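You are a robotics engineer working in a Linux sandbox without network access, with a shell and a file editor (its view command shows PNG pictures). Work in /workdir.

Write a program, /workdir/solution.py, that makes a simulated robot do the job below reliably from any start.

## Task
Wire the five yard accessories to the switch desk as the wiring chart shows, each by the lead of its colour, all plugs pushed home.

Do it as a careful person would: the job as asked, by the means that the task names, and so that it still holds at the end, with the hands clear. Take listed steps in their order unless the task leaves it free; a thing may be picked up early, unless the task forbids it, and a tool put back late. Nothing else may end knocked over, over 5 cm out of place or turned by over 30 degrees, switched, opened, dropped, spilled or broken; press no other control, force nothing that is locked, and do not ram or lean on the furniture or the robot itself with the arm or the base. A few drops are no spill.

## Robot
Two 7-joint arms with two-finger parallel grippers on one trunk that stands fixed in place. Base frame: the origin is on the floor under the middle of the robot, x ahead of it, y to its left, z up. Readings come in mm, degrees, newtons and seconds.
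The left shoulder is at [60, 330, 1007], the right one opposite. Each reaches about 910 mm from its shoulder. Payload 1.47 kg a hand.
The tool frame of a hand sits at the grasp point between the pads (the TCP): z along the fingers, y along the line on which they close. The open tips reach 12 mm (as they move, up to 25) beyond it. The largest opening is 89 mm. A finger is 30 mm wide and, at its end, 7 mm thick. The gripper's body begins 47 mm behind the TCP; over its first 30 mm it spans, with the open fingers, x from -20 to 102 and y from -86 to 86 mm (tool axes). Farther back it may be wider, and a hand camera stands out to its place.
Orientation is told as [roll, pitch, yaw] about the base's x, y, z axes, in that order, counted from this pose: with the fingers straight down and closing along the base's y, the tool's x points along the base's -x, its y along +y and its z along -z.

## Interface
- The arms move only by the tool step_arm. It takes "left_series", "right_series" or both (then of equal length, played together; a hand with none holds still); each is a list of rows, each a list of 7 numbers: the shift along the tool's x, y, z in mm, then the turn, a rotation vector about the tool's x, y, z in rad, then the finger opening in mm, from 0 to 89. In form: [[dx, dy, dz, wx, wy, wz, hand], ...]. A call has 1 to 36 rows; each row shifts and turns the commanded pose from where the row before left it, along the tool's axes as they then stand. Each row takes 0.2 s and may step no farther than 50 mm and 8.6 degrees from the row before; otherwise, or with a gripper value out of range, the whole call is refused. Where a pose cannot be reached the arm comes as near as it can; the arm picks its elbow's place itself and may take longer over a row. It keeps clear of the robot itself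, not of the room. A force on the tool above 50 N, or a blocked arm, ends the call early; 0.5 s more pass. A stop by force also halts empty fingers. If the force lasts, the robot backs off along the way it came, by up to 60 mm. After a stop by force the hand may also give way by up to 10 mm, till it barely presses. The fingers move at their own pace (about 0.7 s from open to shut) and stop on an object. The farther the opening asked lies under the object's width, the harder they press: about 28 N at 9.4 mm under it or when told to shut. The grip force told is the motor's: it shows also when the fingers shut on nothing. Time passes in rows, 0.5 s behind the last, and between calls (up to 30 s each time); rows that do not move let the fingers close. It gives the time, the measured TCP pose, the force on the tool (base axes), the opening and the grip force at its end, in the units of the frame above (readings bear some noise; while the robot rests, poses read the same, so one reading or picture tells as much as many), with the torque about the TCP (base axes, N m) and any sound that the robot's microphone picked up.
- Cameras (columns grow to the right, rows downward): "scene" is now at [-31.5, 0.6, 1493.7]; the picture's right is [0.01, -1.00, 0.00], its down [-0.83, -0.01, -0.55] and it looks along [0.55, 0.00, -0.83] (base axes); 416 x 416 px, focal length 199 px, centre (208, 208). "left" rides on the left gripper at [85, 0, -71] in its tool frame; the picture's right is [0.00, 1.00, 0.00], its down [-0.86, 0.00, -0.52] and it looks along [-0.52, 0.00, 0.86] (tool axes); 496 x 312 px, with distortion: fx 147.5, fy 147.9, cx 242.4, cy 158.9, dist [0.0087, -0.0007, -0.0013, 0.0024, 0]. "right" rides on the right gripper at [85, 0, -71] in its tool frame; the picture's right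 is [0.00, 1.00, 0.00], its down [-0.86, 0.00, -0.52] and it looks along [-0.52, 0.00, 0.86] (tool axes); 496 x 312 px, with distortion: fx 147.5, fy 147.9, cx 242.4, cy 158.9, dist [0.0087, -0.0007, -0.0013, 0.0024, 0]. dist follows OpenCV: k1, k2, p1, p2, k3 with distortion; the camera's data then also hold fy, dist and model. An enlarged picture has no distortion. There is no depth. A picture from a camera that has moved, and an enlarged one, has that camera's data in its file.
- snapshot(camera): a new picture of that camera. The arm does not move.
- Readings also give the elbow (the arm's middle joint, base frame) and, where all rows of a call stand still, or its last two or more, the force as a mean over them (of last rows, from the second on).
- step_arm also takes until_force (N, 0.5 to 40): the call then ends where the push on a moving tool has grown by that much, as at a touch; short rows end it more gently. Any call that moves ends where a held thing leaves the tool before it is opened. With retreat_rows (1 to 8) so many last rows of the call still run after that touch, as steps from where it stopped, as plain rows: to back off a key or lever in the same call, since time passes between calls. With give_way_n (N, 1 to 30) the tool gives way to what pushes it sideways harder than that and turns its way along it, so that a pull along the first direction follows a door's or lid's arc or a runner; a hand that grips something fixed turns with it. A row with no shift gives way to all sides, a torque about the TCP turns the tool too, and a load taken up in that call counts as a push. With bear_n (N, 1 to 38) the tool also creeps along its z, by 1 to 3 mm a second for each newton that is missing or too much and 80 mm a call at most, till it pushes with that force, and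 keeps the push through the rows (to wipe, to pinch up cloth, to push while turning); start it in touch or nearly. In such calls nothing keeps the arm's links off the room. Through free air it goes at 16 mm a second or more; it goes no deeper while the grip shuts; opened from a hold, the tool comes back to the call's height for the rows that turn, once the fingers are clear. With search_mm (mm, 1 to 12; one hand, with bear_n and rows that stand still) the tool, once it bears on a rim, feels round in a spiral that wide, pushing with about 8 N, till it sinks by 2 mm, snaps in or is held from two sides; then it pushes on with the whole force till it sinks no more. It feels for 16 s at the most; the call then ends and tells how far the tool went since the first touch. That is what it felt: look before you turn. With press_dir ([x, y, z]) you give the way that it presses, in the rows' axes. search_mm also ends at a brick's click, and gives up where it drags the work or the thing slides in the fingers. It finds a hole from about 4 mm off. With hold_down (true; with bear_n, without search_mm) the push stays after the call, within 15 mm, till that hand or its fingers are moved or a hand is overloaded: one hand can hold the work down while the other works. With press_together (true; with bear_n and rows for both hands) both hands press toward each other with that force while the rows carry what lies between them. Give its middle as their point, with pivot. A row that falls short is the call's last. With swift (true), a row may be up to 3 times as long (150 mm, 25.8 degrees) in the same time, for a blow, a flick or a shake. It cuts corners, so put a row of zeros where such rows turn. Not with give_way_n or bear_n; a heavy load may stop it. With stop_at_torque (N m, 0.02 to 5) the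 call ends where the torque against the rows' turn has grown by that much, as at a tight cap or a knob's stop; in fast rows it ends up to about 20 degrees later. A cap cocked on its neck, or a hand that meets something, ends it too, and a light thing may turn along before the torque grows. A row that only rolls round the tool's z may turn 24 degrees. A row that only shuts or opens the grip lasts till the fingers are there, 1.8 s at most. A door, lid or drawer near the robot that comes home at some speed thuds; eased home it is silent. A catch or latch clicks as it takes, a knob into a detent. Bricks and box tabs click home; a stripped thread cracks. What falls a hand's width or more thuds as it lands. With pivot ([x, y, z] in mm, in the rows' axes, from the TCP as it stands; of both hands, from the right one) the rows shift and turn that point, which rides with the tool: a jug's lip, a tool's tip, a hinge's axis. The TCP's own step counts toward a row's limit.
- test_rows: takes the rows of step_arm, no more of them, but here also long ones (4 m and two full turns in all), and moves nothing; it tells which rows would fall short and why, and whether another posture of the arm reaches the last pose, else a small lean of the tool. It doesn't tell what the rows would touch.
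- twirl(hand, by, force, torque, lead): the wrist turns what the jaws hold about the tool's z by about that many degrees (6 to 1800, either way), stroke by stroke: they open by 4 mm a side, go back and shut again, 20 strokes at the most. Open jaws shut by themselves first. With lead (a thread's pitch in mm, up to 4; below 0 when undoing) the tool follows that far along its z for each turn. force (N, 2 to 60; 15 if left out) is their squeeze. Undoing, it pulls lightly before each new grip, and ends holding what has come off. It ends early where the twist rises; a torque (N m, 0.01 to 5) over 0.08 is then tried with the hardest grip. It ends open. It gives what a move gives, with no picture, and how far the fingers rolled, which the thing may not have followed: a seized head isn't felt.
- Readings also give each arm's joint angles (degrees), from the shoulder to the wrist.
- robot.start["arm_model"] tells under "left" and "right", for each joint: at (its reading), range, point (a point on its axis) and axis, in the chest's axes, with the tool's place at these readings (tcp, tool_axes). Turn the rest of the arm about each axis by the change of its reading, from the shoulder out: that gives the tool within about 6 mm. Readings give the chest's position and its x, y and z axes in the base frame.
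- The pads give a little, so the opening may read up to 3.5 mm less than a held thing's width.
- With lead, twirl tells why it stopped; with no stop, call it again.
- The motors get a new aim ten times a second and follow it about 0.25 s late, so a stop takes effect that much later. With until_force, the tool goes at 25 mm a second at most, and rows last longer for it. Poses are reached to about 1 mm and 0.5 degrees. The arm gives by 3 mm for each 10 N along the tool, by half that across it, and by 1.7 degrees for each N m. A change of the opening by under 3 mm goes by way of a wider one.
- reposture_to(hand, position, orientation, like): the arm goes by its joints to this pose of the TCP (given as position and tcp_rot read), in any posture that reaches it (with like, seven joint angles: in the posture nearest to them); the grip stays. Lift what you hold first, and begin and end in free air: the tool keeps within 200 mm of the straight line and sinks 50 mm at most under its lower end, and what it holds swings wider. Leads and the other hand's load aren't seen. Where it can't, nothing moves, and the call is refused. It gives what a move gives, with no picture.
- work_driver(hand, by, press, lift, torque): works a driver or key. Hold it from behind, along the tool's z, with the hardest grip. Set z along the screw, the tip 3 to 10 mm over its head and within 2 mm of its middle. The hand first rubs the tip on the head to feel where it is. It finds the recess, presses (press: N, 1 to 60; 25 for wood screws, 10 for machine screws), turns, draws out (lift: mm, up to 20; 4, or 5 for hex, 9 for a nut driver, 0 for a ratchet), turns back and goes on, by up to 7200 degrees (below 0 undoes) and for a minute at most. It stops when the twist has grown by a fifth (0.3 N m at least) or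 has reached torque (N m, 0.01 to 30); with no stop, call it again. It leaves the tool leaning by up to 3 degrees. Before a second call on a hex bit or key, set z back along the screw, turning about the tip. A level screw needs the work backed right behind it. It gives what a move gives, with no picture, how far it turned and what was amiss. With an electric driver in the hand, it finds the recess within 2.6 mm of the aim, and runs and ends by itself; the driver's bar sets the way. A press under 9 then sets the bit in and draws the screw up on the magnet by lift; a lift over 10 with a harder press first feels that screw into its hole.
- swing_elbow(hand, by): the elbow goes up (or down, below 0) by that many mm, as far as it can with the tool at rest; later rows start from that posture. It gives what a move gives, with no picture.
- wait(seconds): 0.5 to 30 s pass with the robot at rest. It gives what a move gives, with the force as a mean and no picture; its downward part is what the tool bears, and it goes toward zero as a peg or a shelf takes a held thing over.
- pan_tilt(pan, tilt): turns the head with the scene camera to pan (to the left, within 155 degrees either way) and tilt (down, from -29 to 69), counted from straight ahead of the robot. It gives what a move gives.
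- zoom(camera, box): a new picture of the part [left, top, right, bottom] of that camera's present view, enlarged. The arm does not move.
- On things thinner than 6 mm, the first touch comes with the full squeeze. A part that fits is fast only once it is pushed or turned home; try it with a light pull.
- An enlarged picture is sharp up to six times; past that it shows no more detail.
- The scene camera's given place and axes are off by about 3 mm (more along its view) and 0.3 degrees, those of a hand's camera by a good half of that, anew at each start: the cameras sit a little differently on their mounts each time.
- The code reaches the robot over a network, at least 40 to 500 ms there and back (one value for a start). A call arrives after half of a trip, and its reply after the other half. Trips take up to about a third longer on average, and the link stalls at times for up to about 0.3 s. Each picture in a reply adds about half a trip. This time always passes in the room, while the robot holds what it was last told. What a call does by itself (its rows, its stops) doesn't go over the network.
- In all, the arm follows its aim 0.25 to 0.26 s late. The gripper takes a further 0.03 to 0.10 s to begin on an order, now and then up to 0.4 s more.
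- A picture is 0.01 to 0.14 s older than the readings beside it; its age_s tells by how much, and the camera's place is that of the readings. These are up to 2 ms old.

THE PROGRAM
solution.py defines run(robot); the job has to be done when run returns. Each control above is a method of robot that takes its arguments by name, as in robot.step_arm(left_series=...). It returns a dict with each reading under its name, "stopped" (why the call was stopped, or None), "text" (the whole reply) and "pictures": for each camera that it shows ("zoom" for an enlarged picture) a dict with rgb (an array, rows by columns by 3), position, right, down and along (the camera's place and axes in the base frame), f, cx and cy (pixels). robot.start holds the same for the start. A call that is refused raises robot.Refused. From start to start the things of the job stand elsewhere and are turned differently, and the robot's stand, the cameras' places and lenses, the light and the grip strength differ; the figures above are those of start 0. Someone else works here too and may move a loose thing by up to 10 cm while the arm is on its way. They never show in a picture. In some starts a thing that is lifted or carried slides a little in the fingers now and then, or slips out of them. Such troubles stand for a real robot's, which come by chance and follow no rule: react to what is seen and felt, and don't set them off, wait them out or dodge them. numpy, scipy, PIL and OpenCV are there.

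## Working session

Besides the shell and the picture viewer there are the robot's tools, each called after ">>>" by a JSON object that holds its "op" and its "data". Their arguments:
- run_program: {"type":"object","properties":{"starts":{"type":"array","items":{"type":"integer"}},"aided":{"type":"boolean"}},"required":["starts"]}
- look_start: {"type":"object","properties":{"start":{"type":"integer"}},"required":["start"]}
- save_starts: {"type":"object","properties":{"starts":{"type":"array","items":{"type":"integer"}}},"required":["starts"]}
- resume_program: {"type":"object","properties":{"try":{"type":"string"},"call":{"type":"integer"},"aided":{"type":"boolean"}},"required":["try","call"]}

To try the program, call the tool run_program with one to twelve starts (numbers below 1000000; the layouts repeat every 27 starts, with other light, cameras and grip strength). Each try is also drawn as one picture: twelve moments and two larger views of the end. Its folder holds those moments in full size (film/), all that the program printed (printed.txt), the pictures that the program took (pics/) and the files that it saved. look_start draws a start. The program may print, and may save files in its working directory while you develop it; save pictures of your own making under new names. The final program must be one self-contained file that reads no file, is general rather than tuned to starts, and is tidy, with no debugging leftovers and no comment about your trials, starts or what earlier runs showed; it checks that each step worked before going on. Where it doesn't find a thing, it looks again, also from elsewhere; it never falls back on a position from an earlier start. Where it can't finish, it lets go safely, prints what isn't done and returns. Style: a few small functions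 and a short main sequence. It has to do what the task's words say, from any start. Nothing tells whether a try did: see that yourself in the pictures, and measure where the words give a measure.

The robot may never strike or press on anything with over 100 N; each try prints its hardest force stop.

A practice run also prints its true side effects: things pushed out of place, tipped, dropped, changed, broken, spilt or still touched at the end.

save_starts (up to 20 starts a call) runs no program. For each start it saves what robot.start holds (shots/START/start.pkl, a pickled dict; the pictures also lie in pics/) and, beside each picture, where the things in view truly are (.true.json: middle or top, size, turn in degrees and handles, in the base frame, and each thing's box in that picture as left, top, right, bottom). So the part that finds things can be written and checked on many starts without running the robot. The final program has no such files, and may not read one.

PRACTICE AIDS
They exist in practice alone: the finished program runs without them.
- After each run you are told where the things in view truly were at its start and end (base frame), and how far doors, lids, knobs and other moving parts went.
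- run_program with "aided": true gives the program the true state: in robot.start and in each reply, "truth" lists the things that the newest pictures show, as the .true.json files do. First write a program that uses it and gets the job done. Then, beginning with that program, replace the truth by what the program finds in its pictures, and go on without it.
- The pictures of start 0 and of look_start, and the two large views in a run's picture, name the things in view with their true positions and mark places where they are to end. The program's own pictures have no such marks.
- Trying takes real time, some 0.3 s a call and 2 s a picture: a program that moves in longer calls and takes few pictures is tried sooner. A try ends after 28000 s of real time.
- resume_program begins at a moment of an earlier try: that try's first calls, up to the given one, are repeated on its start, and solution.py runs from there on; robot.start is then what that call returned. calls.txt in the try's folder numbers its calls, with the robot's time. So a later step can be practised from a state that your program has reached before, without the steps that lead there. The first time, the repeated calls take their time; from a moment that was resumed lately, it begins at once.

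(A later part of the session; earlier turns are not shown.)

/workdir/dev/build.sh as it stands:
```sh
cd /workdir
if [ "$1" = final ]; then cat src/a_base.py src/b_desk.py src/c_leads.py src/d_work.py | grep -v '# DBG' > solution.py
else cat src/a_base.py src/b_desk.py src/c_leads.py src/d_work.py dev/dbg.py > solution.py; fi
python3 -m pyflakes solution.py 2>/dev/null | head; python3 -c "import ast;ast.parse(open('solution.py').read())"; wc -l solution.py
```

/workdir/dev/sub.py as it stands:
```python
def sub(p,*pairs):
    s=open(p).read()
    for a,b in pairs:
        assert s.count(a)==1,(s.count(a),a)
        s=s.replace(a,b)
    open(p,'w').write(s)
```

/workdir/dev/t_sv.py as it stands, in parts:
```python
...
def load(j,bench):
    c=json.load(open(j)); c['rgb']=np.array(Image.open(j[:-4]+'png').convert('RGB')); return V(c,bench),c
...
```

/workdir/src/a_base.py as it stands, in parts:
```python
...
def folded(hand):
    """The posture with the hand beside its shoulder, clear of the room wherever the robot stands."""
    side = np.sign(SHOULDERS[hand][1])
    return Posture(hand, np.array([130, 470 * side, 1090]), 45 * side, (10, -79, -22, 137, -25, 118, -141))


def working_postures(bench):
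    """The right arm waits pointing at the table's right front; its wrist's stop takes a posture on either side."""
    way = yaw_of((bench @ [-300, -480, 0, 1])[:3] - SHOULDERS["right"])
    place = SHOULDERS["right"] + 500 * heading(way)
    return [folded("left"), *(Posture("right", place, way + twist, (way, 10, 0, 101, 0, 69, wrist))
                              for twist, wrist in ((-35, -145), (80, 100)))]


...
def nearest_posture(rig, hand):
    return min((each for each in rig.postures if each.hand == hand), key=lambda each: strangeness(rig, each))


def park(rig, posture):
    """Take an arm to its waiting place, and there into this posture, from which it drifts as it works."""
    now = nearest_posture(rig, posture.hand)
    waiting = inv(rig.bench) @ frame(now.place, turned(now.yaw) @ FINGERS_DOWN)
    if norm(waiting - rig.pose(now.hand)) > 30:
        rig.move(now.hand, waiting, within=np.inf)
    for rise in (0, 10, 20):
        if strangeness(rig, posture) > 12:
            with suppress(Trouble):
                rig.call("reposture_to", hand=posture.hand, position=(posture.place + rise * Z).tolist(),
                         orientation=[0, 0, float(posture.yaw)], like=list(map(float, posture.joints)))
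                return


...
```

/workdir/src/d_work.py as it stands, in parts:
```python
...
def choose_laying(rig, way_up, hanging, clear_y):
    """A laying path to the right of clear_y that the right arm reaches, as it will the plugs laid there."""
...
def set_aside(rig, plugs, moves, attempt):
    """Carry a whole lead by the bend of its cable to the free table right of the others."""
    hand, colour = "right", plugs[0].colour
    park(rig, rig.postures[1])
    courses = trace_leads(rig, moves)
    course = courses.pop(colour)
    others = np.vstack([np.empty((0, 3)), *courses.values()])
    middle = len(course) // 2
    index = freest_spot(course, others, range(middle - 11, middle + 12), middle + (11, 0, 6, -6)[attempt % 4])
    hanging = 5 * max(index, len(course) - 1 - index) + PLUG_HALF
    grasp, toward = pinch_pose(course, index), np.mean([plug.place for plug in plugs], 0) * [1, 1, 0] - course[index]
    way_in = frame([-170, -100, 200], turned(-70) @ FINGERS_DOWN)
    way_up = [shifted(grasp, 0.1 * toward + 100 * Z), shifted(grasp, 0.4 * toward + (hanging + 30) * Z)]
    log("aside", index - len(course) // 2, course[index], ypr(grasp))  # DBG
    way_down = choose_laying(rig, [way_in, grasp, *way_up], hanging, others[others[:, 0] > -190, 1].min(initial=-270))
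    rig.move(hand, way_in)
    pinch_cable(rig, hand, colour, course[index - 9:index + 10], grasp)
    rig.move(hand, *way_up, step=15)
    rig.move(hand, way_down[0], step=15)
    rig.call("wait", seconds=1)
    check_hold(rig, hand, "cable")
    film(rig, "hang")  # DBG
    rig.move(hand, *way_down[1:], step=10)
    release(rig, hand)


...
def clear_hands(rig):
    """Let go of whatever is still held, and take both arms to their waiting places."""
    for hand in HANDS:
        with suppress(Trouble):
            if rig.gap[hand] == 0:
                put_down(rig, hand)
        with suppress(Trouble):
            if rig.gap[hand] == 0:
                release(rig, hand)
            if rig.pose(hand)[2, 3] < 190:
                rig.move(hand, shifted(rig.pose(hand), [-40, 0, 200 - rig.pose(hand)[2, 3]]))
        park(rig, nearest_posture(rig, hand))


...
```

```bash
cd /workdir; cat > /tmp/e.py <<'E'
exec(open('dev/sub.py').read())
sub('src/a_base.py',('(way, 10, 0, 101, 0, 69, wrist)','(way, 4, 0, 105, 0, 70, wrist)'),('(10, -79, -22, 137, -25, 118, -141)','(12, -79, -22, 137, -25, 118, -140)'))
sub('src/d_work.py',('''        park(rig, nearest_posture(rig, hand))
''','''        with suppress(Trouble):
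            park(rig, nearest_posture(rig, hand))
'''))
E
python3 /tmp/e.py; bash dev/build.sh
```

```text
1090 solution.py
```

>>> {"op": "run_program", "data": {"starts": [41,43,42], "aided": true}}

```text
start 41: the program ran to its end; ended at 1103 s after 470 calls; force stops 0; side effects: none; picture: runs/031_start41/film.png
truly, at the start (base frame, mm): red lead middle [276.0, -294.0, 743.0]; red plug middle [381.0, -332.0, 746.0], turned 62.0 degrees; red plug middle [357.0, -376.0, 746.0], turned 56.0 degrees; yellow lead middle [305.0, -139.0, 743.0]; yellow plug middle [419.0, -138.0, 746.0], turned 78.0 degrees; yellow plug middle [407.0, -189.0, 746.0], turned 77.0 degrees; green lead middle [339.0, -511.0, 743.0]; green plug middle [452.0, -505.0, 746.0], turned 80.0 degrees; green plug middle [443.0, -556.0, 746.0], turned 80.0 degrees; blue lead middle [317.0, -240.0, 744.0]; blue plug middle [431.0, -231.0, 746.0], turned 83.0 degrees; blue plug middle [423.0, -283.0, 746.0], turned 79.0 degrees; white lead middle [292.0, -128.0, 745.0]; white plug middle [370.0, -44.0, 746.0], turned 126.0 degrees; white plug middle [397.0, -86.0, 747.0], turned 124.0 degrees; door lever middle [622.0, 211.0, 1021.0], turned to -0.0 degrees (shut 0.0, open 40.0)
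truly, at the end (base frame, mm): red lead middle [402.0, -273.0, 754.0]; red plug middle [497.0, -159.0, 768.0], turned 90.0 degrees; red plug middle [497.0, -387.0, 768.0], turned 90.0 degrees; yellow lead middle [394.0, -111.0, 752.0]; yellow plug middle [497.0, -23.0, 768.0], turned 90.0 degrees; yellow plug middle [497.0, -197.0, 768.0], turned 90.0 degrees; green lead middle [399.0, -340.0, 753.0]; green plug middle [497.0, -235.0, 768.0], turned 90.0 degrees; green plug middle [497.0, -447.0, 768.0], turned 90.0 degrees; blue lead middle [396.0, -179.0, 753.0]; blue plug middle [497.0, -83.0, 768.0], turned 90.0 degrees; blue plug middle [497.0, -273.0, 768.0], turned 90.0 degrees; white lead middle [397.0, -410.0, 753.0]; white plug middle [497.0, -311.0, 768.0], turned 90.0 degrees; white plug middle [497.0, -507.0, 768.0], turned 90.0 degrees
truly, parts that move: door lever turns from 0 (shut) to 40 (open) degrees: -0 at the start, -0 to -0 on the way, -0 at the end
All five leads are wired and pushed home.

start 43: the program ran to its end; ended at 715 s after 372 calls; force stops 0; side effects: none; picture: runs/031_start43/film.png
truly, at the start (base frame, mm): red lead middle [584.0, -1.0, 745.0]; red plug middle [627.0, 103.0, 746.0], turned 138.0 degrees; red plug middle [671.0, 74.0, 747.0], turned 142.0 degrees; yellow lead middle [405.0, 229.0, 743.0]; yellow plug middle [473.0, 320.0, 746.0], turned 130.0 degrees; yellow plug middle [506.0, 280.0, 746.0], turned 130.0 degrees; green lead middle [606.0, -9.0, 743.0]; green plug middle [705.0, 47.0, 746.0], turned 106.0 degrees; green plug middle [720.0, -3.0, 746.0], turned 106.0 degrees; blue lead middle [537.0, 97.0, 743.0]; blue plug middle [560.0, 209.0, 746.0], turned 155.0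 degrees; blue plug middle [607.0, 187.0, 746.0], turned 155.0 degrees; white lead middle [336.0, 283.0, 743.0]; white plug middle [387.0, 385.0, 746.0], turned 140.0 degrees; white plug middle [427.0, 351.0, 746.0], turned 140.0 degrees; door lever middle [361.0, 660.0, 1021.0], turned to -0.0 degrees (shut 0.0, open 40.0)
truly, at the end (base frame, mm): red lead middle [573.0, 182.0, 762.0]; red plug middle [535.0, 310.0, 768.0], turned 135.0 degrees; red plug middle [696.0, 149.0, 768.0], turned 135.0 degrees; yellow lead middle [428.0, 271.0, 752.0]; yellow plug middle [439.0, 406.0, 768.0], turned 135.0 degrees; yellow plug middle [562.0, 283.0, 768.0], turned 135.0 degrees; green lead middle [604.0, 142.0, 762.0]; green plug middle [589.0, 256.0, 768.0], turned 135.0 degrees; green plug middle [738.0, 106.0, 768.0], turned 116.0 degrees; blue lead middle [476.0, 226.0, 752.0]; blue plug middle [481.0, 364.0, 768.0], turned 135.0 degrees; blue plug middle [615.0, 229.0, 768.0], turned 135.0 degrees; white lead middle [642.0, 61.0, 756.0]; white plug middle [642.0, 202.0, 768.0], turned 135.0 degrees; white plug middle [781.0, 63.0, 768.0], turned 137.0 degrees; door lever middle [361.0, 660.0, 1021.0], turned to -0.0 degrees (shut 0.0, open 40.0)
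truly, parts that move: door lever turns from 0 (shut) to 40 (open) degrees: -0 at the start, -0 to -0 on the way, -0 at the end
All five leads are wired and pushed home.

start 42: the program ran to its end; ended at 654 s after 355 calls; force stops 0; side effects: none; picture: runs/031_start42/film.png
truly, at the start (base frame, mm): red lead middle [601.0, -86.0, 743.0]; red plug middle [666.0, 7.0, 746.0], turned 132.0 degrees; red plug middle [701.0, -32.0, 746.0], turned 132.0 degrees; yellow lead middle [391.0, 46.0, 743.0]; yellow plug middle [443.0, 147.0, 746.0], turned 139.0 degrees; yellow plug middle [483.0, 113.0, 746.0], turned 139.0 degrees; green lead middle [605.0, -234.0, 742.0]; green plug middle [645.0, -127.0, 746.0], turned 146.0 degrees; green plug middle [688.0, -156.0, 746.0], turned 146.0 degrees; blue lead middle [473.0, -44.0, 743.0]; blue plug middle [550.0, 39.0, 746.0], turned 124.0 degrees; blue plug middle [579.0, -4.0, 746.0], turned 124.0 degrees; white lead middle [348.0, 168.0, 743.0]; white plug middle [421.0, 255.0, 746.0], turned 127.0 degrees; white plug middle [452.0, 214.0, 746.0], turned 127.0 degrees; door lever middle [361.0, 519.0, 1021.0], turned to -0.0 degrees (shut 0.0, open 40.0)
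truly, at the end (base frame, mm): red lead middle [547.0, 22.0, 753.0]; red plug middle [535.0, 168.0, 768.0], turned 135.0 degrees; red plug middle [696.0, 7.0, 768.0], turned 135.0 degrees; yellow lead middle [428.0, 129.0, 753.0]; yellow plug middle [439.0, 265.0, 768.0], turned 135.0 degrees; yellow plug middle [562.0, 142.0, 768.0], turned 135.0 degrees; green lead middle [593.0, -29.0, 753.0]; green plug middle [588.0, 115.0, 768.0], turned 135.0 degrees; green plug middle [738.0, -35.0, 768.0], turned 135.0 degrees; blue lead middle [476.0, 84.0, 753.0]; blue plug middle [481.0, 222.0, 768.0], turned 135.0 degrees; blue plug middle [615.0, 88.0, 768.0], turned 135.0 degrees; white lead middle [641.0, -79.0, 753.0]; white plug middle [642.0, 61.0, 768.0], turned 135.0 degrees; white plug middle [781.0, -78.0, 768.0], turned 136.0 degrees; door lever middle [361.0, 519.0, 1021.0], turned to -0.0 degrees (shut 0.0, open 40.0)
truly, parts that move: door lever turns from 0 (shut) to 40 (open) degrees: -0 at the start, -0 to -0 on the way, -0 at the end
All five leads are wired and pushed home.
```

```bash
cd /workdir; bash dev/brief.sh 031
```

```text
== runs/031_start41
views [('left', 180), ('left', 50), ('left', 0), ('right', -215), ('right', -170), ('right', -150)]
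survey 22 n=10 fit 0.48 [ 509.  -235.9  739.5]
aside 0 [-276.7   60.2    0. ] [-39.5  -0.    0. ]
laying -125 -377.1432359154291 45 15 |bend 0.72 [-3.  0.  0.] |pinch [-279.4   61.8   25.6] 2.7
scan04 c5.8 yellow(-101,47,-10)->38 R t8
scan10 c5.7 yellow(-88,95,-10)->212 R t8
scan16 c5.7 blue(-85,-48,-10)->-38 R t8
scan22 c5.6 blue(-77,3,-10)->152 R t8
scan28 c5.6 red(-152,-140,-30)->-152 R t8
scan34 c5.5 red(-101,-82,20)->76 R t8
scan40 c5.5 green(-57,-270,-10)->0 R t8
scan46 c2.8 green(-71,-299,-70)->-212 R t8
scan52 c2.8 white(-150,-354,30)->-76 R+ t8
scan56 c0.0 white(-93,-376,-70)->-272 R+ t8
inspect 1. 2. 2. 2. 2. 2. 2. 2. 1. 1.
RESULT t 1102 seated 10 bad []
== runs/031_start42
views [('left', 180), ('left', 50), ('left', 0), ('right', -215), ('right', -170), ('right', -150)]
survey 21 n=10 fit 0.51 [596.2 123.5 739.9]
aside 0 [-218.9  212.1    0. ] [-82.  -0.   0.]
laying -125 -333.65940957523475 45 15 |bend 0.61 [-4.  0.  0.] |pinch [-221.5  212.4   25.1] 2.9
scan02 c8.5 yellow(-83,75,0)->38 L t8
scan04 c8.2 yellow(-87,126,0)->212 L t8
scan06 c8.2 blue(-88,-24,-10)->152 L t8
scan08 c6.4 blue(-95,-72,-50)->-38 L t8
scan10 c6.4 red(-28,-126,0)->76 L t8
scan12 c4.4 red(-29,-176,-40)->-152 R t8
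scan14 c4.4 green(-139,-206,10)->0 R+ t8
scan16 c2.4 green(-124,-250,-70)->-212 R t20
scan18 c2.4 white(-143,-311,30)->-76 R+ t8
scan20 c0.0 white(-101,-339,-60)->-272 R t20 r-15
inspect 2. 2. 2. 2. 3. 2. 2. 2. 1. 1.
RESULT t 654 seated 10 bad []
== runs/031_start43
views [('left', 180), ('left', 50), ('left', 0), ('right', -215), ('right', -170), ('left', -150)]
survey 22 n=10 fit 0.54 [597.7 263.9 739.2]
aside 0 [-246.1  188.2    0. ] [-68.9  -0.    0. ]
laying -125 -330.0 45 15 |bend 0.73 [-3. -2.  0.] |pinch [-249.1  186.7   26.2] 2.5
scan02 c8.7 yellow(-49,76,-10)->38 L t8
scan04 c8.3 yellow(-44,131,0)->212 L t8
scan06 c8.3 blue(-63,-10,20)->152 L t8
scan08 c6.7 blue(-42,-54,-30)->-38 L t8
scan10 c6.7 red(-90,-133,0)->76 L t8 |push -28.4 False |push -21.1 True
scan12 c4.5 red(-44,-189,-30)->-152 L t8
scan14 c4.4 green(-85,-208,-70)->0 L t8 |push -29.3 False |push -21.8 True
scan16 t=486 g(-112,-181,-90|1.2) BAD(array([-114.2, -184. ,    6.8]), np.float64(-16.99126485259322), 90) w(-142,-310,30|1.6) w(-108,-354,50|1.4)
scan16 c2.4 green(-112,-181,-90)->-212 L t20
scan18 c2.3 white(-142,-310,30)->-76 R+ t20 |OUT 1.0 [-12.5 -75.5  28. ] |push -29.2 False |push -29.2 False
scan20 c0.0 white(-100,-340,-60)->-272 L t20 r-15
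inspect 2. 3. 2. 1. 1. 2. 2. 2. 2. 1.
RESULT t 714 seated 10 bad []
```

View /workdir/runs/031_start43/film.png

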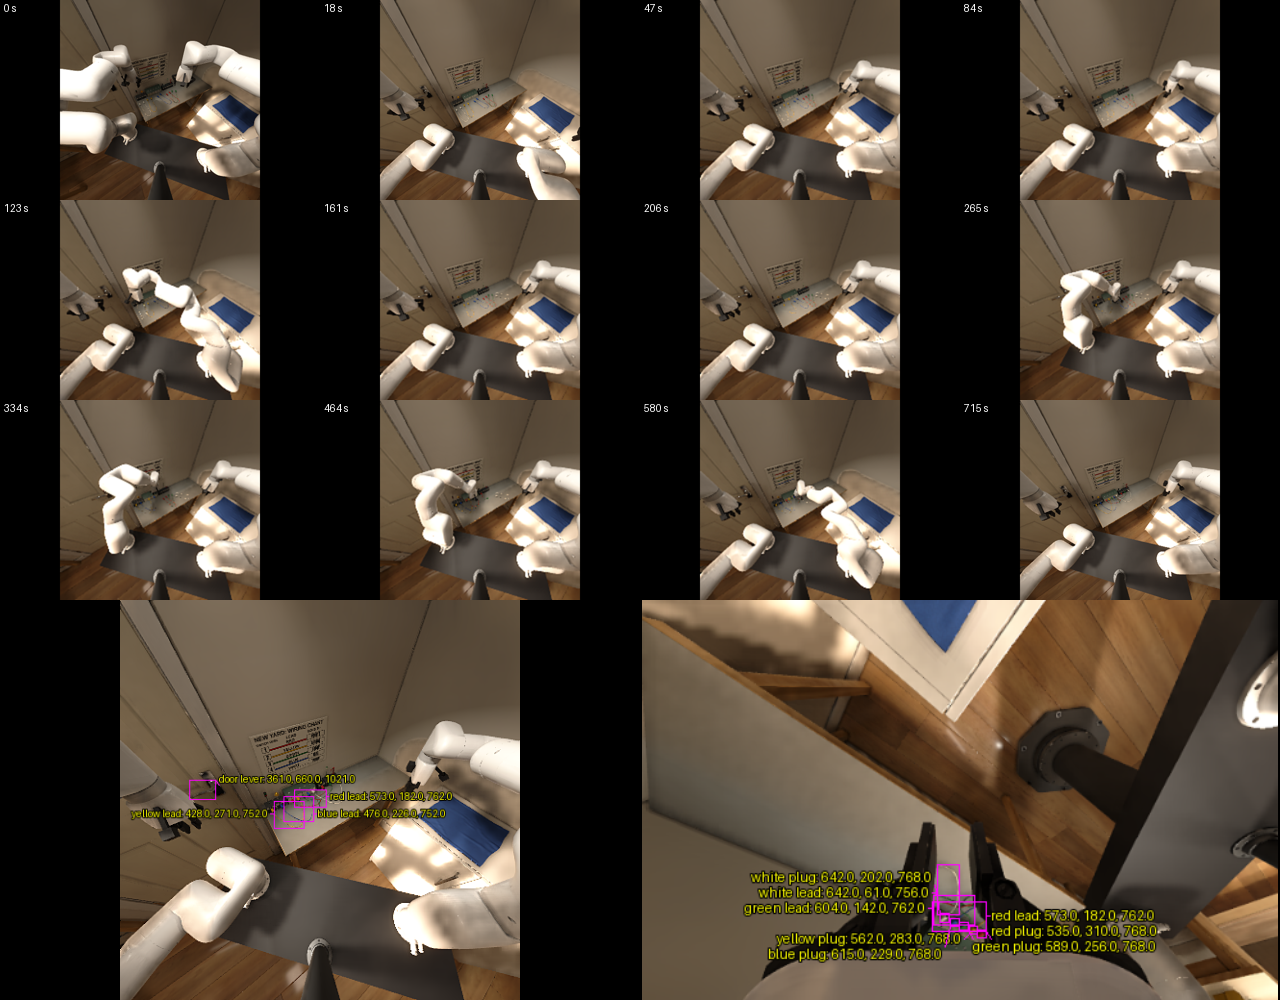

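```bash
cd /workdir; cat dev/pm.py; ls runs/031_start43/*.pkl | xargs -n1 basename | tr '\n' ' '; grep ^scan runs/031_start41/log.txt | head -8; python3 dev/pm.py 2 1.5 runs/031_start43/end00.pkl runs/031_start43/scan17.pkl runs/031_start41/scan02.pkl runs/031_start41/scan03.pkl
```

```text
import sys,cv2,numpy as np,pickle
# usage: pm.py cols scale files(pkl or png)...
cols=int(sys.argv[1]); sc=float(sys.argv[2]); fs=sys.argv[3:]
ims=[pickle.load(open(f,'rb'))['rgb'][:,:,::-1] if f.endswith('pkl') else cv2.imread(f) for f in fs]; H=max(i.shape[0] for i in ims); W=max(i.shape[1] for i in ims)
out=np.zeros((H*((len(ims)+cols-1)//cols),W*cols,3),np.uint8)
for k,(i,f) in enumerate(zip(ims,fs)):
    i=i.copy(); cv2.putText(i,f.split('start')[-1].split('tmp/')[-1][:-4],(3,14),0,.5,(0,255,255),1)
    out[k//cols*H:k//cols*H+i.shape[0],k%cols*W:k%cols*W+i.shape[1]]=i
cv2.imwrite('/workdir/dev/m.png',cv2.resize(out,None,fx=sc,fy=sc,interpolation=cv2.INTER_AREA if sc<1 else cv2.INTER_CUBIC))
bend00.pkl end00.pkl hang00.pkl pre00.pkl pre01.pkl pre02.pkl pre03.pkl pre04.pkl pre05.pkl pre06.pkl pre07.pkl pre08.pkl pre09.pkl scan00.pkl scan01.pkl scan02.pkl scan03.pkl scan04.pkl scan05.pkl scan06.pkl scan07.pkl scan08.pkl scan09.pkl scan10.pkl scan11.pkl scan12.pkl scan13.pkl scan14.pkl scan15.pkl scan16.pkl scan17.pkl scan18.pkl scan19.pkl scan20.pkl scan21.pkl sight00.pkl sight01.pkl sight02.pkl sight03.pkl sight04.pkl sight05.pkl sight06.pkl sight07.pkl sight08.pkl sight09.pkl sight10.pkl sight11.pkl sight12.pkl sight13.pkl sight14.pkl sight15.pkl sight16.pkl sight17.pkl sight18.pkl sight19.pkl sight20.pkl sight21.pkl sight22.pkl sight23.pkl sight24.pkl sight25.pkl sight26.pkl sight27.pkl sight28.pkl sight29.pkl sight30.pkl scan00 t=82 r(-125,-98,-30|1.3) r(-148,-140,-30|1.2) y(-86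,97,-10|1.3) y(-98,47,-10|1.3) g(-54,-270,-10|1.2) g(-63,-321,-10|1.2) b(-75,4,-10|1.3) b(-83,-47,-10|1.4) w(-137,194,40|1.5) w(-109,149,30|1.5)
scan02 t=147 r(-126,-97,-30|1.3) r(-148,-140,-30|1.2) y(-86,96,-10|1.3) y(-98,47,-10|1.3) g(-54,-270,-10|1.2) g(-63,-321,-10|1.2) b(-75,4,-10|1.3) b(-83,-47,-10|1.4) w(-91,-405,40|1.7)
scan04 t=191 r(-127,-98,-30|1.5) r(-153,-139,-30|1.4) y(-89,96,-10|1.4) y(-101,47,-10|1.4) g(-57,-269,-10|1.3) g(-66,-321,-10|1.3) b(-78,3,-10|1.4) b(-85,-48,-10|1.5) w(-150,-354,30|1.7) w(-94,-405,40|1.7)
scan08 t=249 r(-126,-97,-30|1.3) r(-148,-140,-30|1.2) y(-86,96,-10|1.3) g(-54,-270,-10|1.2) g(-63,-321,-10|1.2) b(-75,4,-10|1.3) b(-83,-47,-10|1.4) w(-91,-405,40|1.7)
scan10 t=293 r(-128,-98,-30|1.5) r(-152,-139,-30|1.4) y(-88,95,-10|1.4) g(-57,-269,-10|1.3) g(-67,-321,-10|1.3) b(-77,3,-10|1.3) b(-85,-48,-10|1.5) w(-150,-354,30|1.7) w(-94,-405,40|1.8)
scan14 t=350 r(-126,-97,-30|1.3) r(-148,-140,-30|1.2) g(-54,-270,-10|1.2) g(-63,-321,-10|1.2) b(-75,4,-10|1.3) b(-83,-47,-10|1.4) w(-91,-405,40|1.6)
scan16 t=394 r(-128,-98,-30|1.5) r(-153,-139,-30|1.4) g(-57,-269,-10|1.3) g(-67,-321,-10|1.3) b(-77,3,-10|1.4) b(-85,-48,-10|1.5) w(-150,-354,30|1.7) w(-94,-405,40|1.8)
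scan20 t=447 r(-124,-98,-30|1.3) r(-148,-140,-30|1.2) g(-54,-270,-10|1.2) g(-63,-321,-10|1.2) b(-75,4,-10|1.3) w(-91,-405,40|1.7)
```

View /workdir/dev/m.png

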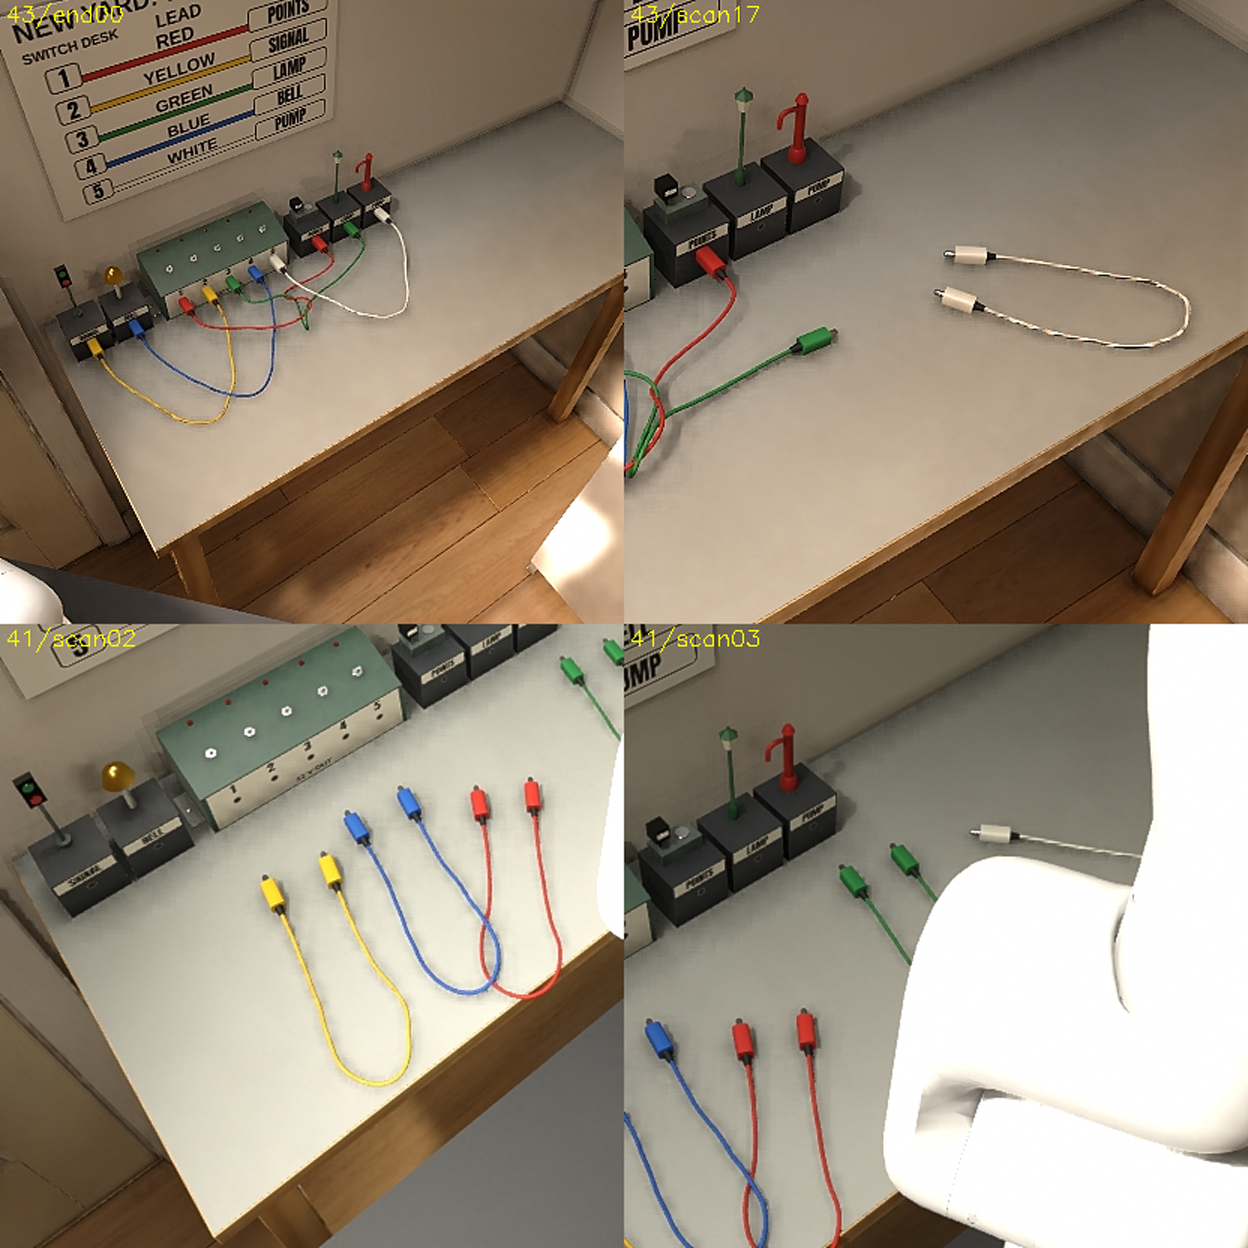

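```bash
cd /workdir; grep -n -A14 '^inspect' runs/031_start43/log.txt | cut -c1-150; python3 dev/pm.py 3 0.85 runs/031_start43/sight{16,21,22,23}.pkl runs/031_start43/scan{12,14}.pkl
```

```text
104:inspect
105-  sight21 off [ 2. -1.  0.] 0 score 1.46 err [ 1.9 -1.3 -0.8] -2 tilt 90
106-  sight22 off [3. 1. 0.] 0 score 1.32 err [ 2.9  0.1 -0.8] 19 tilt 90
107-  sight23 off [2. 0. 0.] 0 score 1.50 err [ 1.2 -0.9 -0.8] -0 tilt 90
108-  sight24 off [1. 0. 0.] 0 score 1.50 err [ 0.9 -1.1 -0.8] -0 tilt 90
109-  sight25 off [1. 0. 0.] 0 score 1.38 err [ 0.2 -0.6 -0.8] -0 tilt 90
110-  sight26 off [2. 0. 0.] 0 score 1.50 err [ 1.2 -0.8 -0.8] -0 tilt 91
111-  sight27 off [2. 0. 0.] 0 score 1.50 err [ 1.2 -0.7 -0.8] -0 tilt 90
112-  sight28 off [2. 0. 0.] 0 score 1.53 err [ 1.2 -1.1 -0.8] -0 tilt 90
113-  sight29 off [2. 0. 0.] 0 score 1.49 err [ 1.3 -0.6 -0.8] -0 tilt 90
114-  sight30 off [1. 0. 0.] 0 score 1.19 err [ 0.9 -0.4 -0.8] -0 tilt 90
115-RESULT t 714 seated 10 bad []
```

View /workdir/dev/m.png

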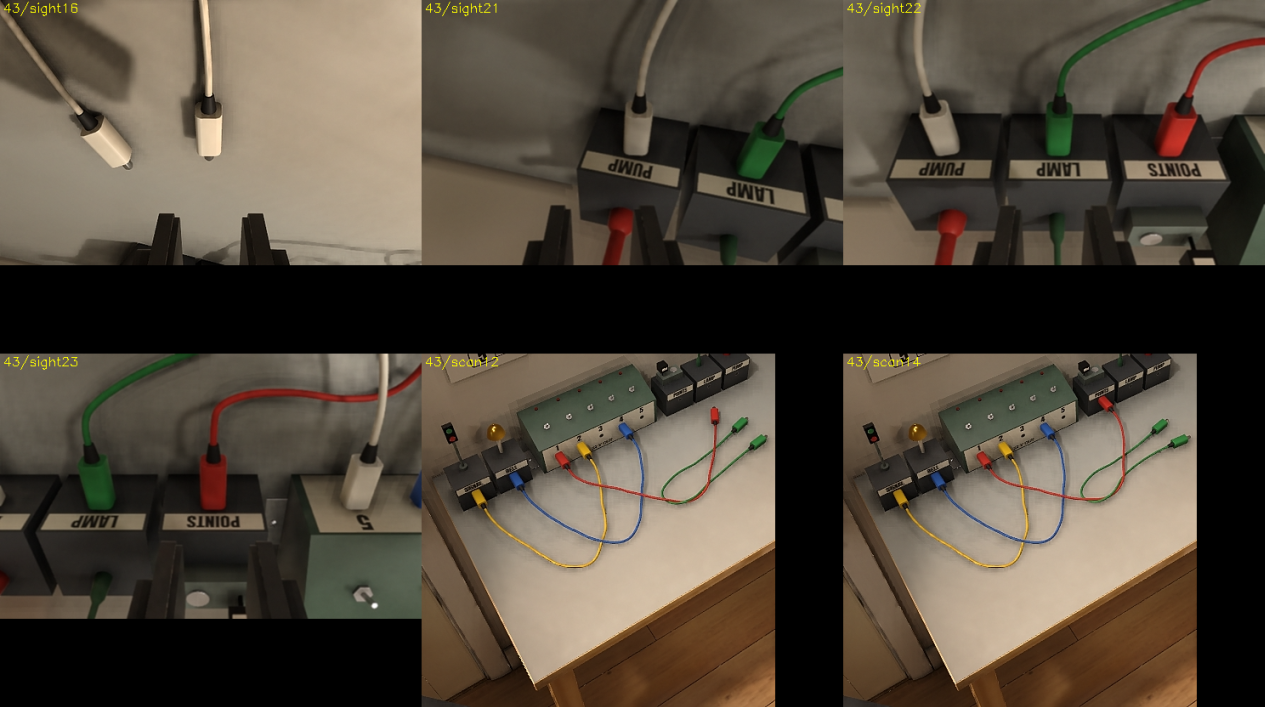

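```bash
cd /workdir; cat > /tmp/e.py <<'E'
exec(open('dev/sub.py').read())
sub('src/d_work.py',('''    way_down = choose_laying(rig, [way_in, grasp, *way_up], hanging, others[others[:, 0] > -190, 1].min(initial=-270))
''','''    clear_y = min(*others[others[:, 0] > -190, 1], *(y for _, y in moves))
    way_down = choose_laying(rig, [way_in, grasp, *way_up], hanging, clear_y)
'''))
E
python3 /tmp/e.py; bash dev/build.sh final; awk 'length>120' solution.py; grep -nE 'log\(|dump|film\(|note_|trace_call|check_scan|truth|DBG' solution.py; cp solution.py dev/final_v2.py
```

```text
1013 solution.py
96:    return np.log(rgb.astype(np.float32) + 8)
479:    glare = cv2.dilate(blue, np.ones((9, 9), np.uint8)) > np.log(250)
```

>>> {"op": "run_program", "data": {"starts": [17,18,19,20,21], "aided": false}}

```text
start 17: the program ran to its end; ended at 585 s after 348 calls; force stops 0; side effects: none; picture: runs/032_start17/film.png
truly, at the start (base frame, mm): red lead middle [581.0, -116.0, 743.0]; red plug middle [614.0, -7.0, 746.0], turned 150.0 degrees; red plug middle [659.0, -33.0, 746.0], turned 150.0 degrees; yellow lead middle [365.0, 40.0, 743.0]; yellow plug middle [461.0, 103.0, 746.0], turned 109.0 degrees; yellow plug middle [477.0, 54.0, 746.0], turned 107.0 degrees; green lead middle [598.0, -240.0, 742.0]; green plug middle [644.0, -136.0, 746.0], turned 143.0 degrees; green plug middle [686.0, -168.0, 746.0], turned 143.0 degrees; blue lead middle [482.0, -52.0, 743.0]; blue plug middle [539.0, 47.0, 746.0], turned 137.0 degrees; blue plug middle [577.0, 11.0, 746.0], turned 137.0 degrees; white lead middle [368.0, 148.0, 743.0]; white plug middle [422.0, 240.0, 746.0], turned 139.0 degrees; white plug middle [463.0, 217.0, 746.0],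 turned 128.0 degrees; door lever middle [361.0, 519.0, 1021.0], turned to -0.0 degrees (shut 0.0, open 40.0)
truly, at the end (base frame, mm): red lead middle [549.0, 20.0, 754.0]; red plug middle [535.0, 168.0, 768.0], turned 136.0 degrees; red plug middle [696.0, 7.0, 768.0], turned 135.0 degrees; yellow lead middle [428.0, 129.0, 752.0]; yellow plug middle [439.0, 265.0, 768.0], turned 135.0 degrees; yellow plug middle [562.0, 142.0, 768.0], turned 135.0 degrees; green lead middle [594.0, -29.0, 753.0]; green plug middle [589.0, 115.0, 768.0], turned 135.0 degrees; green plug middle [738.0, -35.0, 768.0], turned 135.0 degrees; blue lead middle [476.0, 84.0, 753.0]; blue plug middle [481.0, 222.0, 768.0], turned 135.0 degrees; blue plug middle [615.0, 88.0, 768.0], turned 135.0 degrees; white lead middle [641.0, -79.0, 753.0]; white plug middle [642.0, 61.0, 768.0], turned 135.0 degrees; white plug middle [781.0, -78.0, 768.0], turned 136.0 degrees; door lever middle [361.0, 519.0, 1021.0], turned to -0.0 degrees (shut 0.0, open 40.0)
truly, parts that move: door lever turns from 0 (shut) to 40 (open) degrees: -0 at the start, -0 to -0 on the way, -0 at the end
All five leads are wired and pushed home.

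start 18: the program ran to its end; ended at 648 s after 398 calls; force stops 0; side effects: none; picture: runs/032_start18/film.png
truly, at the start (base frame, mm): red lead middle [526.0, -97.0, 744.0]; red plug middle [628.0, -37.0, 747.0], turned 114.0 degrees; red plug middle [635.0, -89.0, 746.0], turned 106.0 degrees; yellow lead middle [431.0, 8.0, 743.0]; yellow plug middle [435.0, 122.0, 746.0], turned 165.0 degrees; yellow plug middle [485.0, 109.0, 746.0], turned 165.0 degrees; green lead middle [735.0, -236.0, 743.0]; green plug middle [732.0, -122.0, 746.0], turned 168.0 degrees; green plug middle [783.0, -133.0, 746.0], turned 168.0 degrees; blue lead middle [516.0, -65.0, 743.0]; blue plug middle [567.0, 36.0, 746.0], turned 139.0 degrees; blue plug middle [607.0, 4.0, 746.0], turned 140.0 degrees; white lead middle [391.0, 99.0, 743.0]; white plug middle [400.0, 211.0, 746.0], turned 166.0 degrees; white plug middle [450.0, 198.0, 746.0], turned 166.0 degrees; door lever middle [361.0, 519.0, 1021.0], turned to -0.0 degrees (shut 0.0, open 40.0)
truly, at the end (base frame, mm): red lead middle [547.0, 21.0, 754.0]; red plug middle [535.0, 168.0, 768.0], turned 135.0 degrees; red plug middle [696.0, 7.0, 768.0], turned 135.0 degrees; yellow lead middle [428.0, 130.0, 753.0]; yellow plug middle [439.0, 265.0, 768.0], turned 135.0 degrees; yellow plug middle [562.0, 142.0, 768.0], turned 135.0 degrees; green lead middle [594.0, -29.0, 754.0]; green plug middle [588.0, 115.0, 768.0], turned 135.0 degrees; green plug middle [738.0, -35.0, 768.0], turned 135.0 degrees; blue lead middle [476.0, 84.0, 753.0]; blue plug middle [481.0, 222.0, 768.0], turned 135.0 degrees; blue plug middle [615.0, 88.0, 768.0], turned 135.0 degrees; white lead middle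 [639.0, -77.0, 753.0]; white plug middle [642.0, 61.0, 768.0], turned 135.0 degrees; white plug middle [781.0, -78.0, 768.0], turned 136.0 degrees; door lever middle [361.0, 519.0, 1021.0], turned to -0.0 degrees (shut 0.0, open 40.0)
truly, parts that move: door lever turns from 0 (shut) to 40 (open) degrees: -0 at the start, -0 to -0 on the way, -0 at the end
Trying again: the white plug is no longer where it was seen.
All five leads are wired and pushed home.

start 19: the program ran to its end; ended at 607 s after 346 calls; force stops 0; side effects: none; picture: runs/032_start19/film.png
truly, at the start (base frame, mm): red lead middle [578.0, -65.0, 743.0]; red plug middle [631.0, 36.0, 746.0], turned 139.0 degrees; red plug middle [670.0, 1.0, 746.0], turned 139.0 degrees; yellow lead middle [370.0, 34.0, 743.0]; yellow plug middle [448.0, 118.0, 746.0], turned 124.0 degrees; yellow plug middle [477.0, 74.0, 746.0], turned 125.0 degrees; green lead middle [580.0, -219.0, 742.0]; green plug middle [644.0, -125.0, 746.0], turned 132.0 degrees; green plug middle [679.0, -163.0, 746.0], turned 132.0 degrees; blue lead middle [477.0, -60.0, 743.0]; blue plug middle [524.0, 44.0, 746.0], turned 143.0 degrees; blue plug middle [565.0, 13.0, 746.0], turned 143.0 degrees; white lead middle [338.0, 39.0, 743.0]; white plug middle [354.0, 153.0, 746.0], turned 158.0 degrees; white plug middle [402.0, 133.0, 747.0], turned 158.0 degrees; door lever middle [361.0, 519.0, 1021.0], turned to -0.0 degrees (shut 0.0, open 40.0)
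truly, at the end (base frame, mm): red lead middle [548.0, 21.0, 754.0]; red plug middle [535.0, 168.0, 768.0], turned 135.0 degrees; red plug middle [696.0, 7.0, 768.0], turned 135.0 degrees; yellow lead middle [432.0, 127.0, 756.0]; yellow plug middle [439.0, 264.0, 768.0], turned -122.0 degrees; yellow plug middle [561.0, 142.0, 768.0], turned 122.0 degrees; green lead middle [593.0, -29.0, 753.0]; green plug middle [588.0, 115.0, 768.0], turned 135.0 degrees; green plug middle [738.0, -35.0, 768.0], turned 135.0 degrees; blue lead middle [477.0, 83.0, 757.0]; blue plug middle [481.0, 222.0, 768.0], turned 135.0 degrees; blue plug middle [615.0, 88.0, 768.0], turned 135.0 degrees; white lead middle [640.0, -79.0, 754.0]; white plug middle [642.0, 61.0, 768.0], turned 135.0 degrees; white plug middle [781.0, -78.0, 768.0], turned 135.0 degrees; door lever middle [361.0, 519.0, 1021.0], turned to -0.0 degrees (shut 0.0, open 40.0)
truly, parts that move: door lever turns from 0 (shut) to 40 (open) degrees: -0 at the start, -0 to -0 on the way, -0 at the end
Trying again: no single cable is between the fingers.
All five leads are wired and pushed home.

start 20: the program ran to its end; ended at 1086 s after 487 calls; force stops 0; side effects: none; picture: runs/032_start20/film.png
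truly, at the start (base frame, mm): red lead middle [290.0, -342.0, 743.0]; red plug middle [403.0, -356.0, 746.0], turned 70.0 degrees; red plug middle [385.0, -405.0, 746.0], turned 70.0 degrees; yellow lead middle [338.0, -128.0, 743.0]; yellow plug middle [454.0, -108.0, 746.0], turned 76.0 degrees; yellow plug middle [441.0, -159.0, 746.0], turned 76.0 degrees; green lead middle [300.0, -510.0, 743.0]; green plug middle [409.0, -475.0, 746.0], turned 94.0 degrees; green plug middle [413.0, -527.0, 746.0], turned 94.0 degrees; blue lead middle [378.0, -313.0, 743.0]; blue plug middle [485.0, -312.0, 746.0], turned 89.0 degrees; blue plug middle [484.0, -364.0, 746.0], turned 89.0 degrees; white lead middle [273.0, -73.0, 743.0]; white plug middle [379.0, -33.0, 746.0], turned 97.0 degrees; white plug middle [386.0, -84.0, 746.0], turned 97.0 degrees; door lever middle [622.0, 212.0, 1021.0], turned to -0.0 degrees (shut 0.0, open 40.0)
truly, at the end (base frame, mm): red lead middle [402.0, -271.0, 753.0]; red plug middle [497.0, -159.0, 767.0], turned 90.0 degrees; red plug middle [497.0, -387.0, 768.0], turned 90.0 degrees; yellow lead middle [395.0, -119.0, 753.0]; yellow plug middle [497.0, -23.0, 768.0], turned 90.0 degrees; yellow plug middle [497.0, -197.0, 768.0], turned 90.0 degrees; green lead middle [399.0, -339.0, 754.0]; green plug middle [497.0, -235.0, 768.0], turned 90.0 degrees; green plug middle [497.0, -447.0, 768.0], turned 89.0 degrees; blue lead middle [398.0, -169.0, 753.0]; blue plug middle [497.0, -83.0, 768.0], turned 90.0 degrees; blue plug middle [497.0, -273.0, 768.0], turned 90.0 degrees; white lead middle [397.0, -410.0, 753.0]; white plug middle [497.0, -311.0, 768.0], turned 90.0 degrees; white plug middle [497.0, -507.0, 768.0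], turned 90.0 degrees
truly, parts that move: door lever turns from 0 (shut) to 40 (open) degrees: -0 at the start, -0 to -0 on the way, -0 at the end
All five leads are wired and pushed home.

start 21: the program ran to its end; ended at 682 s after 349 calls; force stops 0; side effects: none; picture: runs/032_start21/film.png
truly, at the start (base frame, mm): red lead middle [577.0, -86.0, 743.0]; red plug middle [591.0, 26.0, 746.0], turned 160.0 degrees; red plug middle [640.0, 8.0, 746.0], turned 160.0 degrees; yellow lead middle [460.0, 78.0, 743.0]; yellow plug middle [465.0, 192.0, 746.0], turned 165.0 degrees; yellow plug middle [514.0, 178.0, 746.0], turned 160.0 degrees; green lead middle [654.0, -142.0, 743.0]; green plug middle [703.0, -39.0, 746.0], turned 141.0 degrees; green plug middle [743.0, -72.0, 746.0], turned 141.0 degrees; blue lead middle [496.0, 32.0, 743.0]; blue plug middle [535.0, 138.0, 747.0], turned 149.0 degrees; blue plug middle [579.0, 110.0, 746.0], turned 146.0 degrees; white lead middle [344.0, 193.0, 743.0]; white plug middle [385.0, 299.0, 746.0], turned 145.0 degrees; white plug middle [428.0, 269.0, 746.0], turned 145.0 degrees; door lever middle [361.0, 589.0, 1021.0], turned to -0.0 degrees (shut 0.0, open 40.0)
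truly, at the end (base frame, mm): red lead middle [548.0, 91.0, 754.0]; red plug middle [535.0, 239.0, 768.0], turned 135.0 degrees; red plug middle [696.0, 78.0, 768.0], turned 135.0 degrees; yellow lead middle [427.0, 201.0, 753.0]; yellow plug middle [439.0, 335.0, 768.0], turned 135.0 degrees; yellow plug middle [562.0, 212.0, 768.0], turned 135.0 degrees; green lead middle [593.0, 42.0, 754.0]; green plug middle [588.0, 185.0, 768.0], turned 135.0 degrees; blue lead middle [477.0, 154.0, 752.0]; blue plug middle [481.0, 293.0, 768.0], turned 135.0 degrees; blue plug middle [615.0, 159.0, 768.0], turned 135.0 degrees; white lead middle [640.0, -8.0, 753.0]; white plug middle [642.0, 132.0, 768.0], turned 135.0 degrees; white plug middle [781.0, -7.0, 768.0], turned 135.0 degrees; door lever middle [361.0, 589.0, 1021.0], turned to -0.0 degrees (shut 0.0, open 40.0); door middle [157.0, 793.0, 999.0], turned to 0.0 degrees (shut 0.0, open 100.0)
truly, parts that move: door lever turns from 0 (shut) to 40 (open) degrees: -0 at the start, -0 to -0 on the way, -0 at the end; door turns from 0 (shut) to 100 (open) degrees: 0 at the start, 0 to 0 on the way, 0 at the end
All five leads are wired and pushed home.
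```

```bash
cd /workdir; for s in 19 21; do ls runs/032_start$s/pics/*.png | tail -12 | xargs -n1 basename | tr '\n' ' '; echo; done; tail -3 runs/032_start19/calls.txt | cut -c1-200; python3 dev/pm.py 4 0.64 $(ls runs/032_start19/pics/*zoom*.png | tail -10) $(ls runs/032_start21/pics/*zoom*.png | tail -10)
```

```text
340_zoom.png 353_zoom.png 360_zoom.png 362_zoom.png 364_zoom.png 366_zoom.png 368_zoom.png 370_zoom.png 375_zoom.png 377_zoom.png 379_zoom.png 387_zoom.png 
342_zoom.png 356_zoom.png 363_zoom.png 365_zoom.png 367_zoom.png 369_zoom.png 371_zoom.png 373_zoom.png 378_zoom.png 380_zoom.png 388_zoom.png 390_zoom.png 
344 601.4 s zoom
345 603.6 s step_arm
346 607.4 s step_arm
```

View /workdir/dev/m.png

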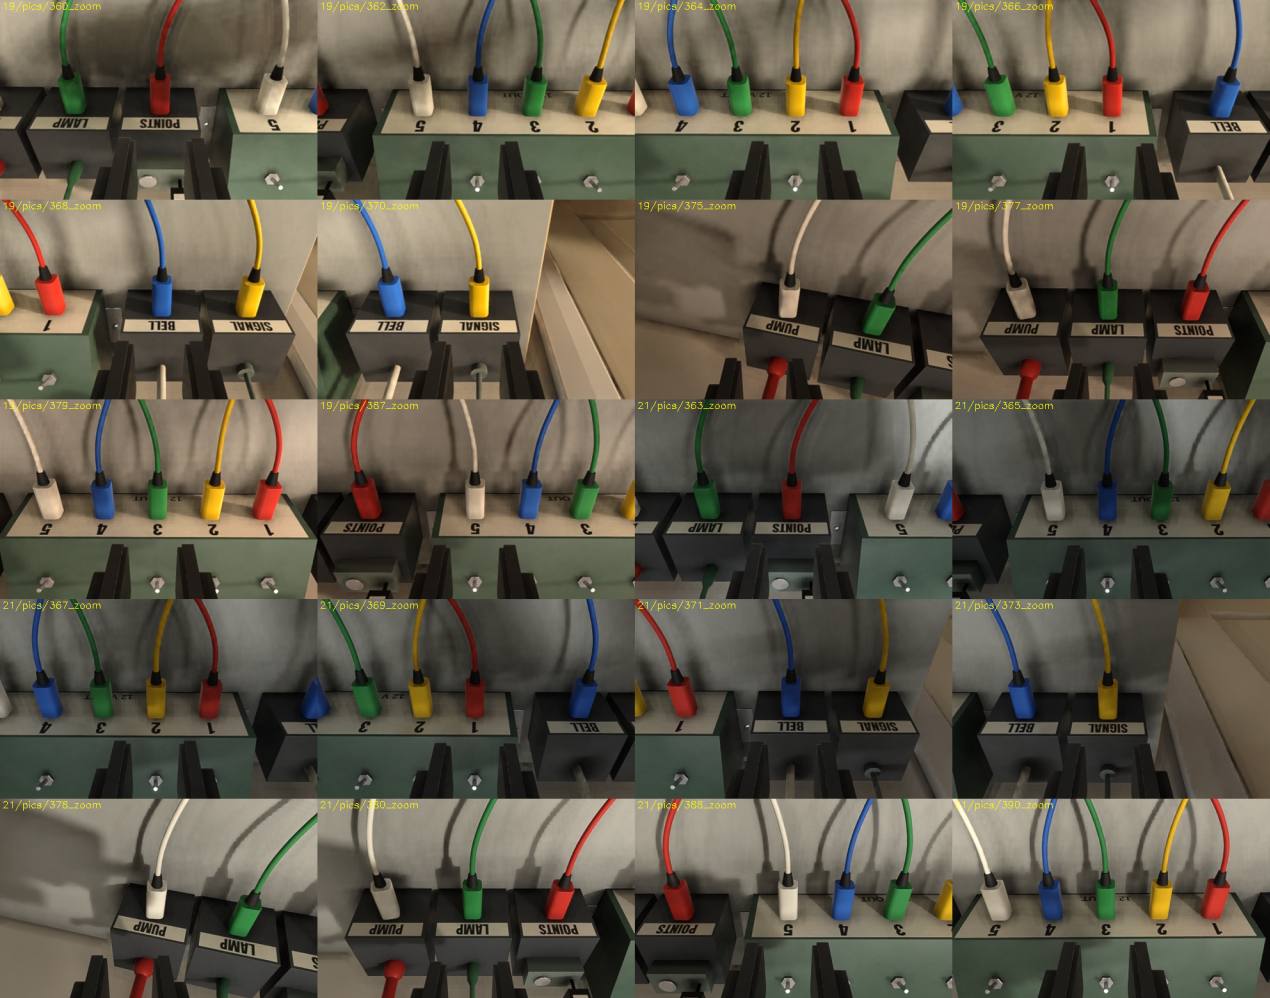

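```bash
cd /workdir; python3 - <<'E'
import glob,json
for s in (18,19):
    o=[]
    for f in sorted(glob.glob(f'runs/032_start{s}/pics/*zoom.json')):
        j=json.load(open(f)); 
        o.append(f.split('/')[-1][:3]+('S' if j['position'][2]>1400 else 'h'))
    print(s,' '.join(o))
E
```

```text
18 012h 017h 022h 030h 037h 042h 044S 045S 047S 048S 049S 075h 095S 096S 101h 117h 121S 122S 127h 143h 148S 149S 154h 168h 172S 173S 178h 194h 198S 199S 203h 218h 222S 223S 228h 243h 247S 248S 257h 275h 280S 281S 291h 308h 313S 314S 322h 337h 341S 342S 364h 367S 368S 386h 388h 406h 412h 414h 416h 418h 420h 422h 428h 430h 437h 439h
19 011h 016h 021h 029h 035h 040h 043S 044S 045S 046S 047S 053h 064S 065S 066S 072h 089S 090S 095h 110h 114S 115S 120h 136h 140S 141S 146h 162h 165S 166S 171h 185h 189S 190S 195h 210h 214S 215S 219h 233h 237S 238S 242h 257h 261S 262S 269h 284h 288S 289S 298h 312h 317S 318S 340h 353h 360h 362h 364h 366h 368h 370h 375h 377h 379h 387h
```

```bash
cd /workdir; a=runs/032_start18/pics; b=runs/032_start19/pics; python3 dev/pm.py 3 0.85 $a/{342,364,368,386,388}_zoom.png $b/{047,053,066,072}_zoom.png; sed -n '300,372p' runs/032_start18/calls.txt | awk '{printf "%s:%s ",$1,$4}'
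```

```text
300:reposture_to 301:zoom 302:zoom 303:test_rows 304:test_rows 305:test_rows 306:reposture_to 307:test_rows 308:test_rows 309:test_rows 310:test_rows 311:test_rows 312:test_rows 313:reposture_to 314:test_rows 315:test_rows 316:test_rows 317:reposture_to 318:test_rows 319:test_rows 320:test_rows 321:step_arm 322:step_arm 323:zoom 324:step_arm 325:step_arm 326:zoom 327:zoom 328:test_rows 329:test_rows 330:test_rows 331:reposture_to 332:test_rows 333:test_rows 334:test_rows 335:test_rows 336:test_rows 337:test_rows 338:reposture_to 339:test_rows 340:test_rows 341:test_rows 342:step_arm 343:step_arm 344:zoom 345:step_arm 346:zoom 347:step_arm 348:step_arm 349:step_arm 350:step_arm 351:step_arm 352:step_arm 353:step_arm 354:step_arm 355:step_arm 356:step_arm 357:step_arm 358:step_arm 359:step_arm 360:step_arm 361:step_arm 362:step_arm 363:zoom 364:step_arm 365:step_arm 366:reposture_to 367:step_arm 368:step_arm 369:zoom 370:step_arm 371:zoom 372:step_arm 
```

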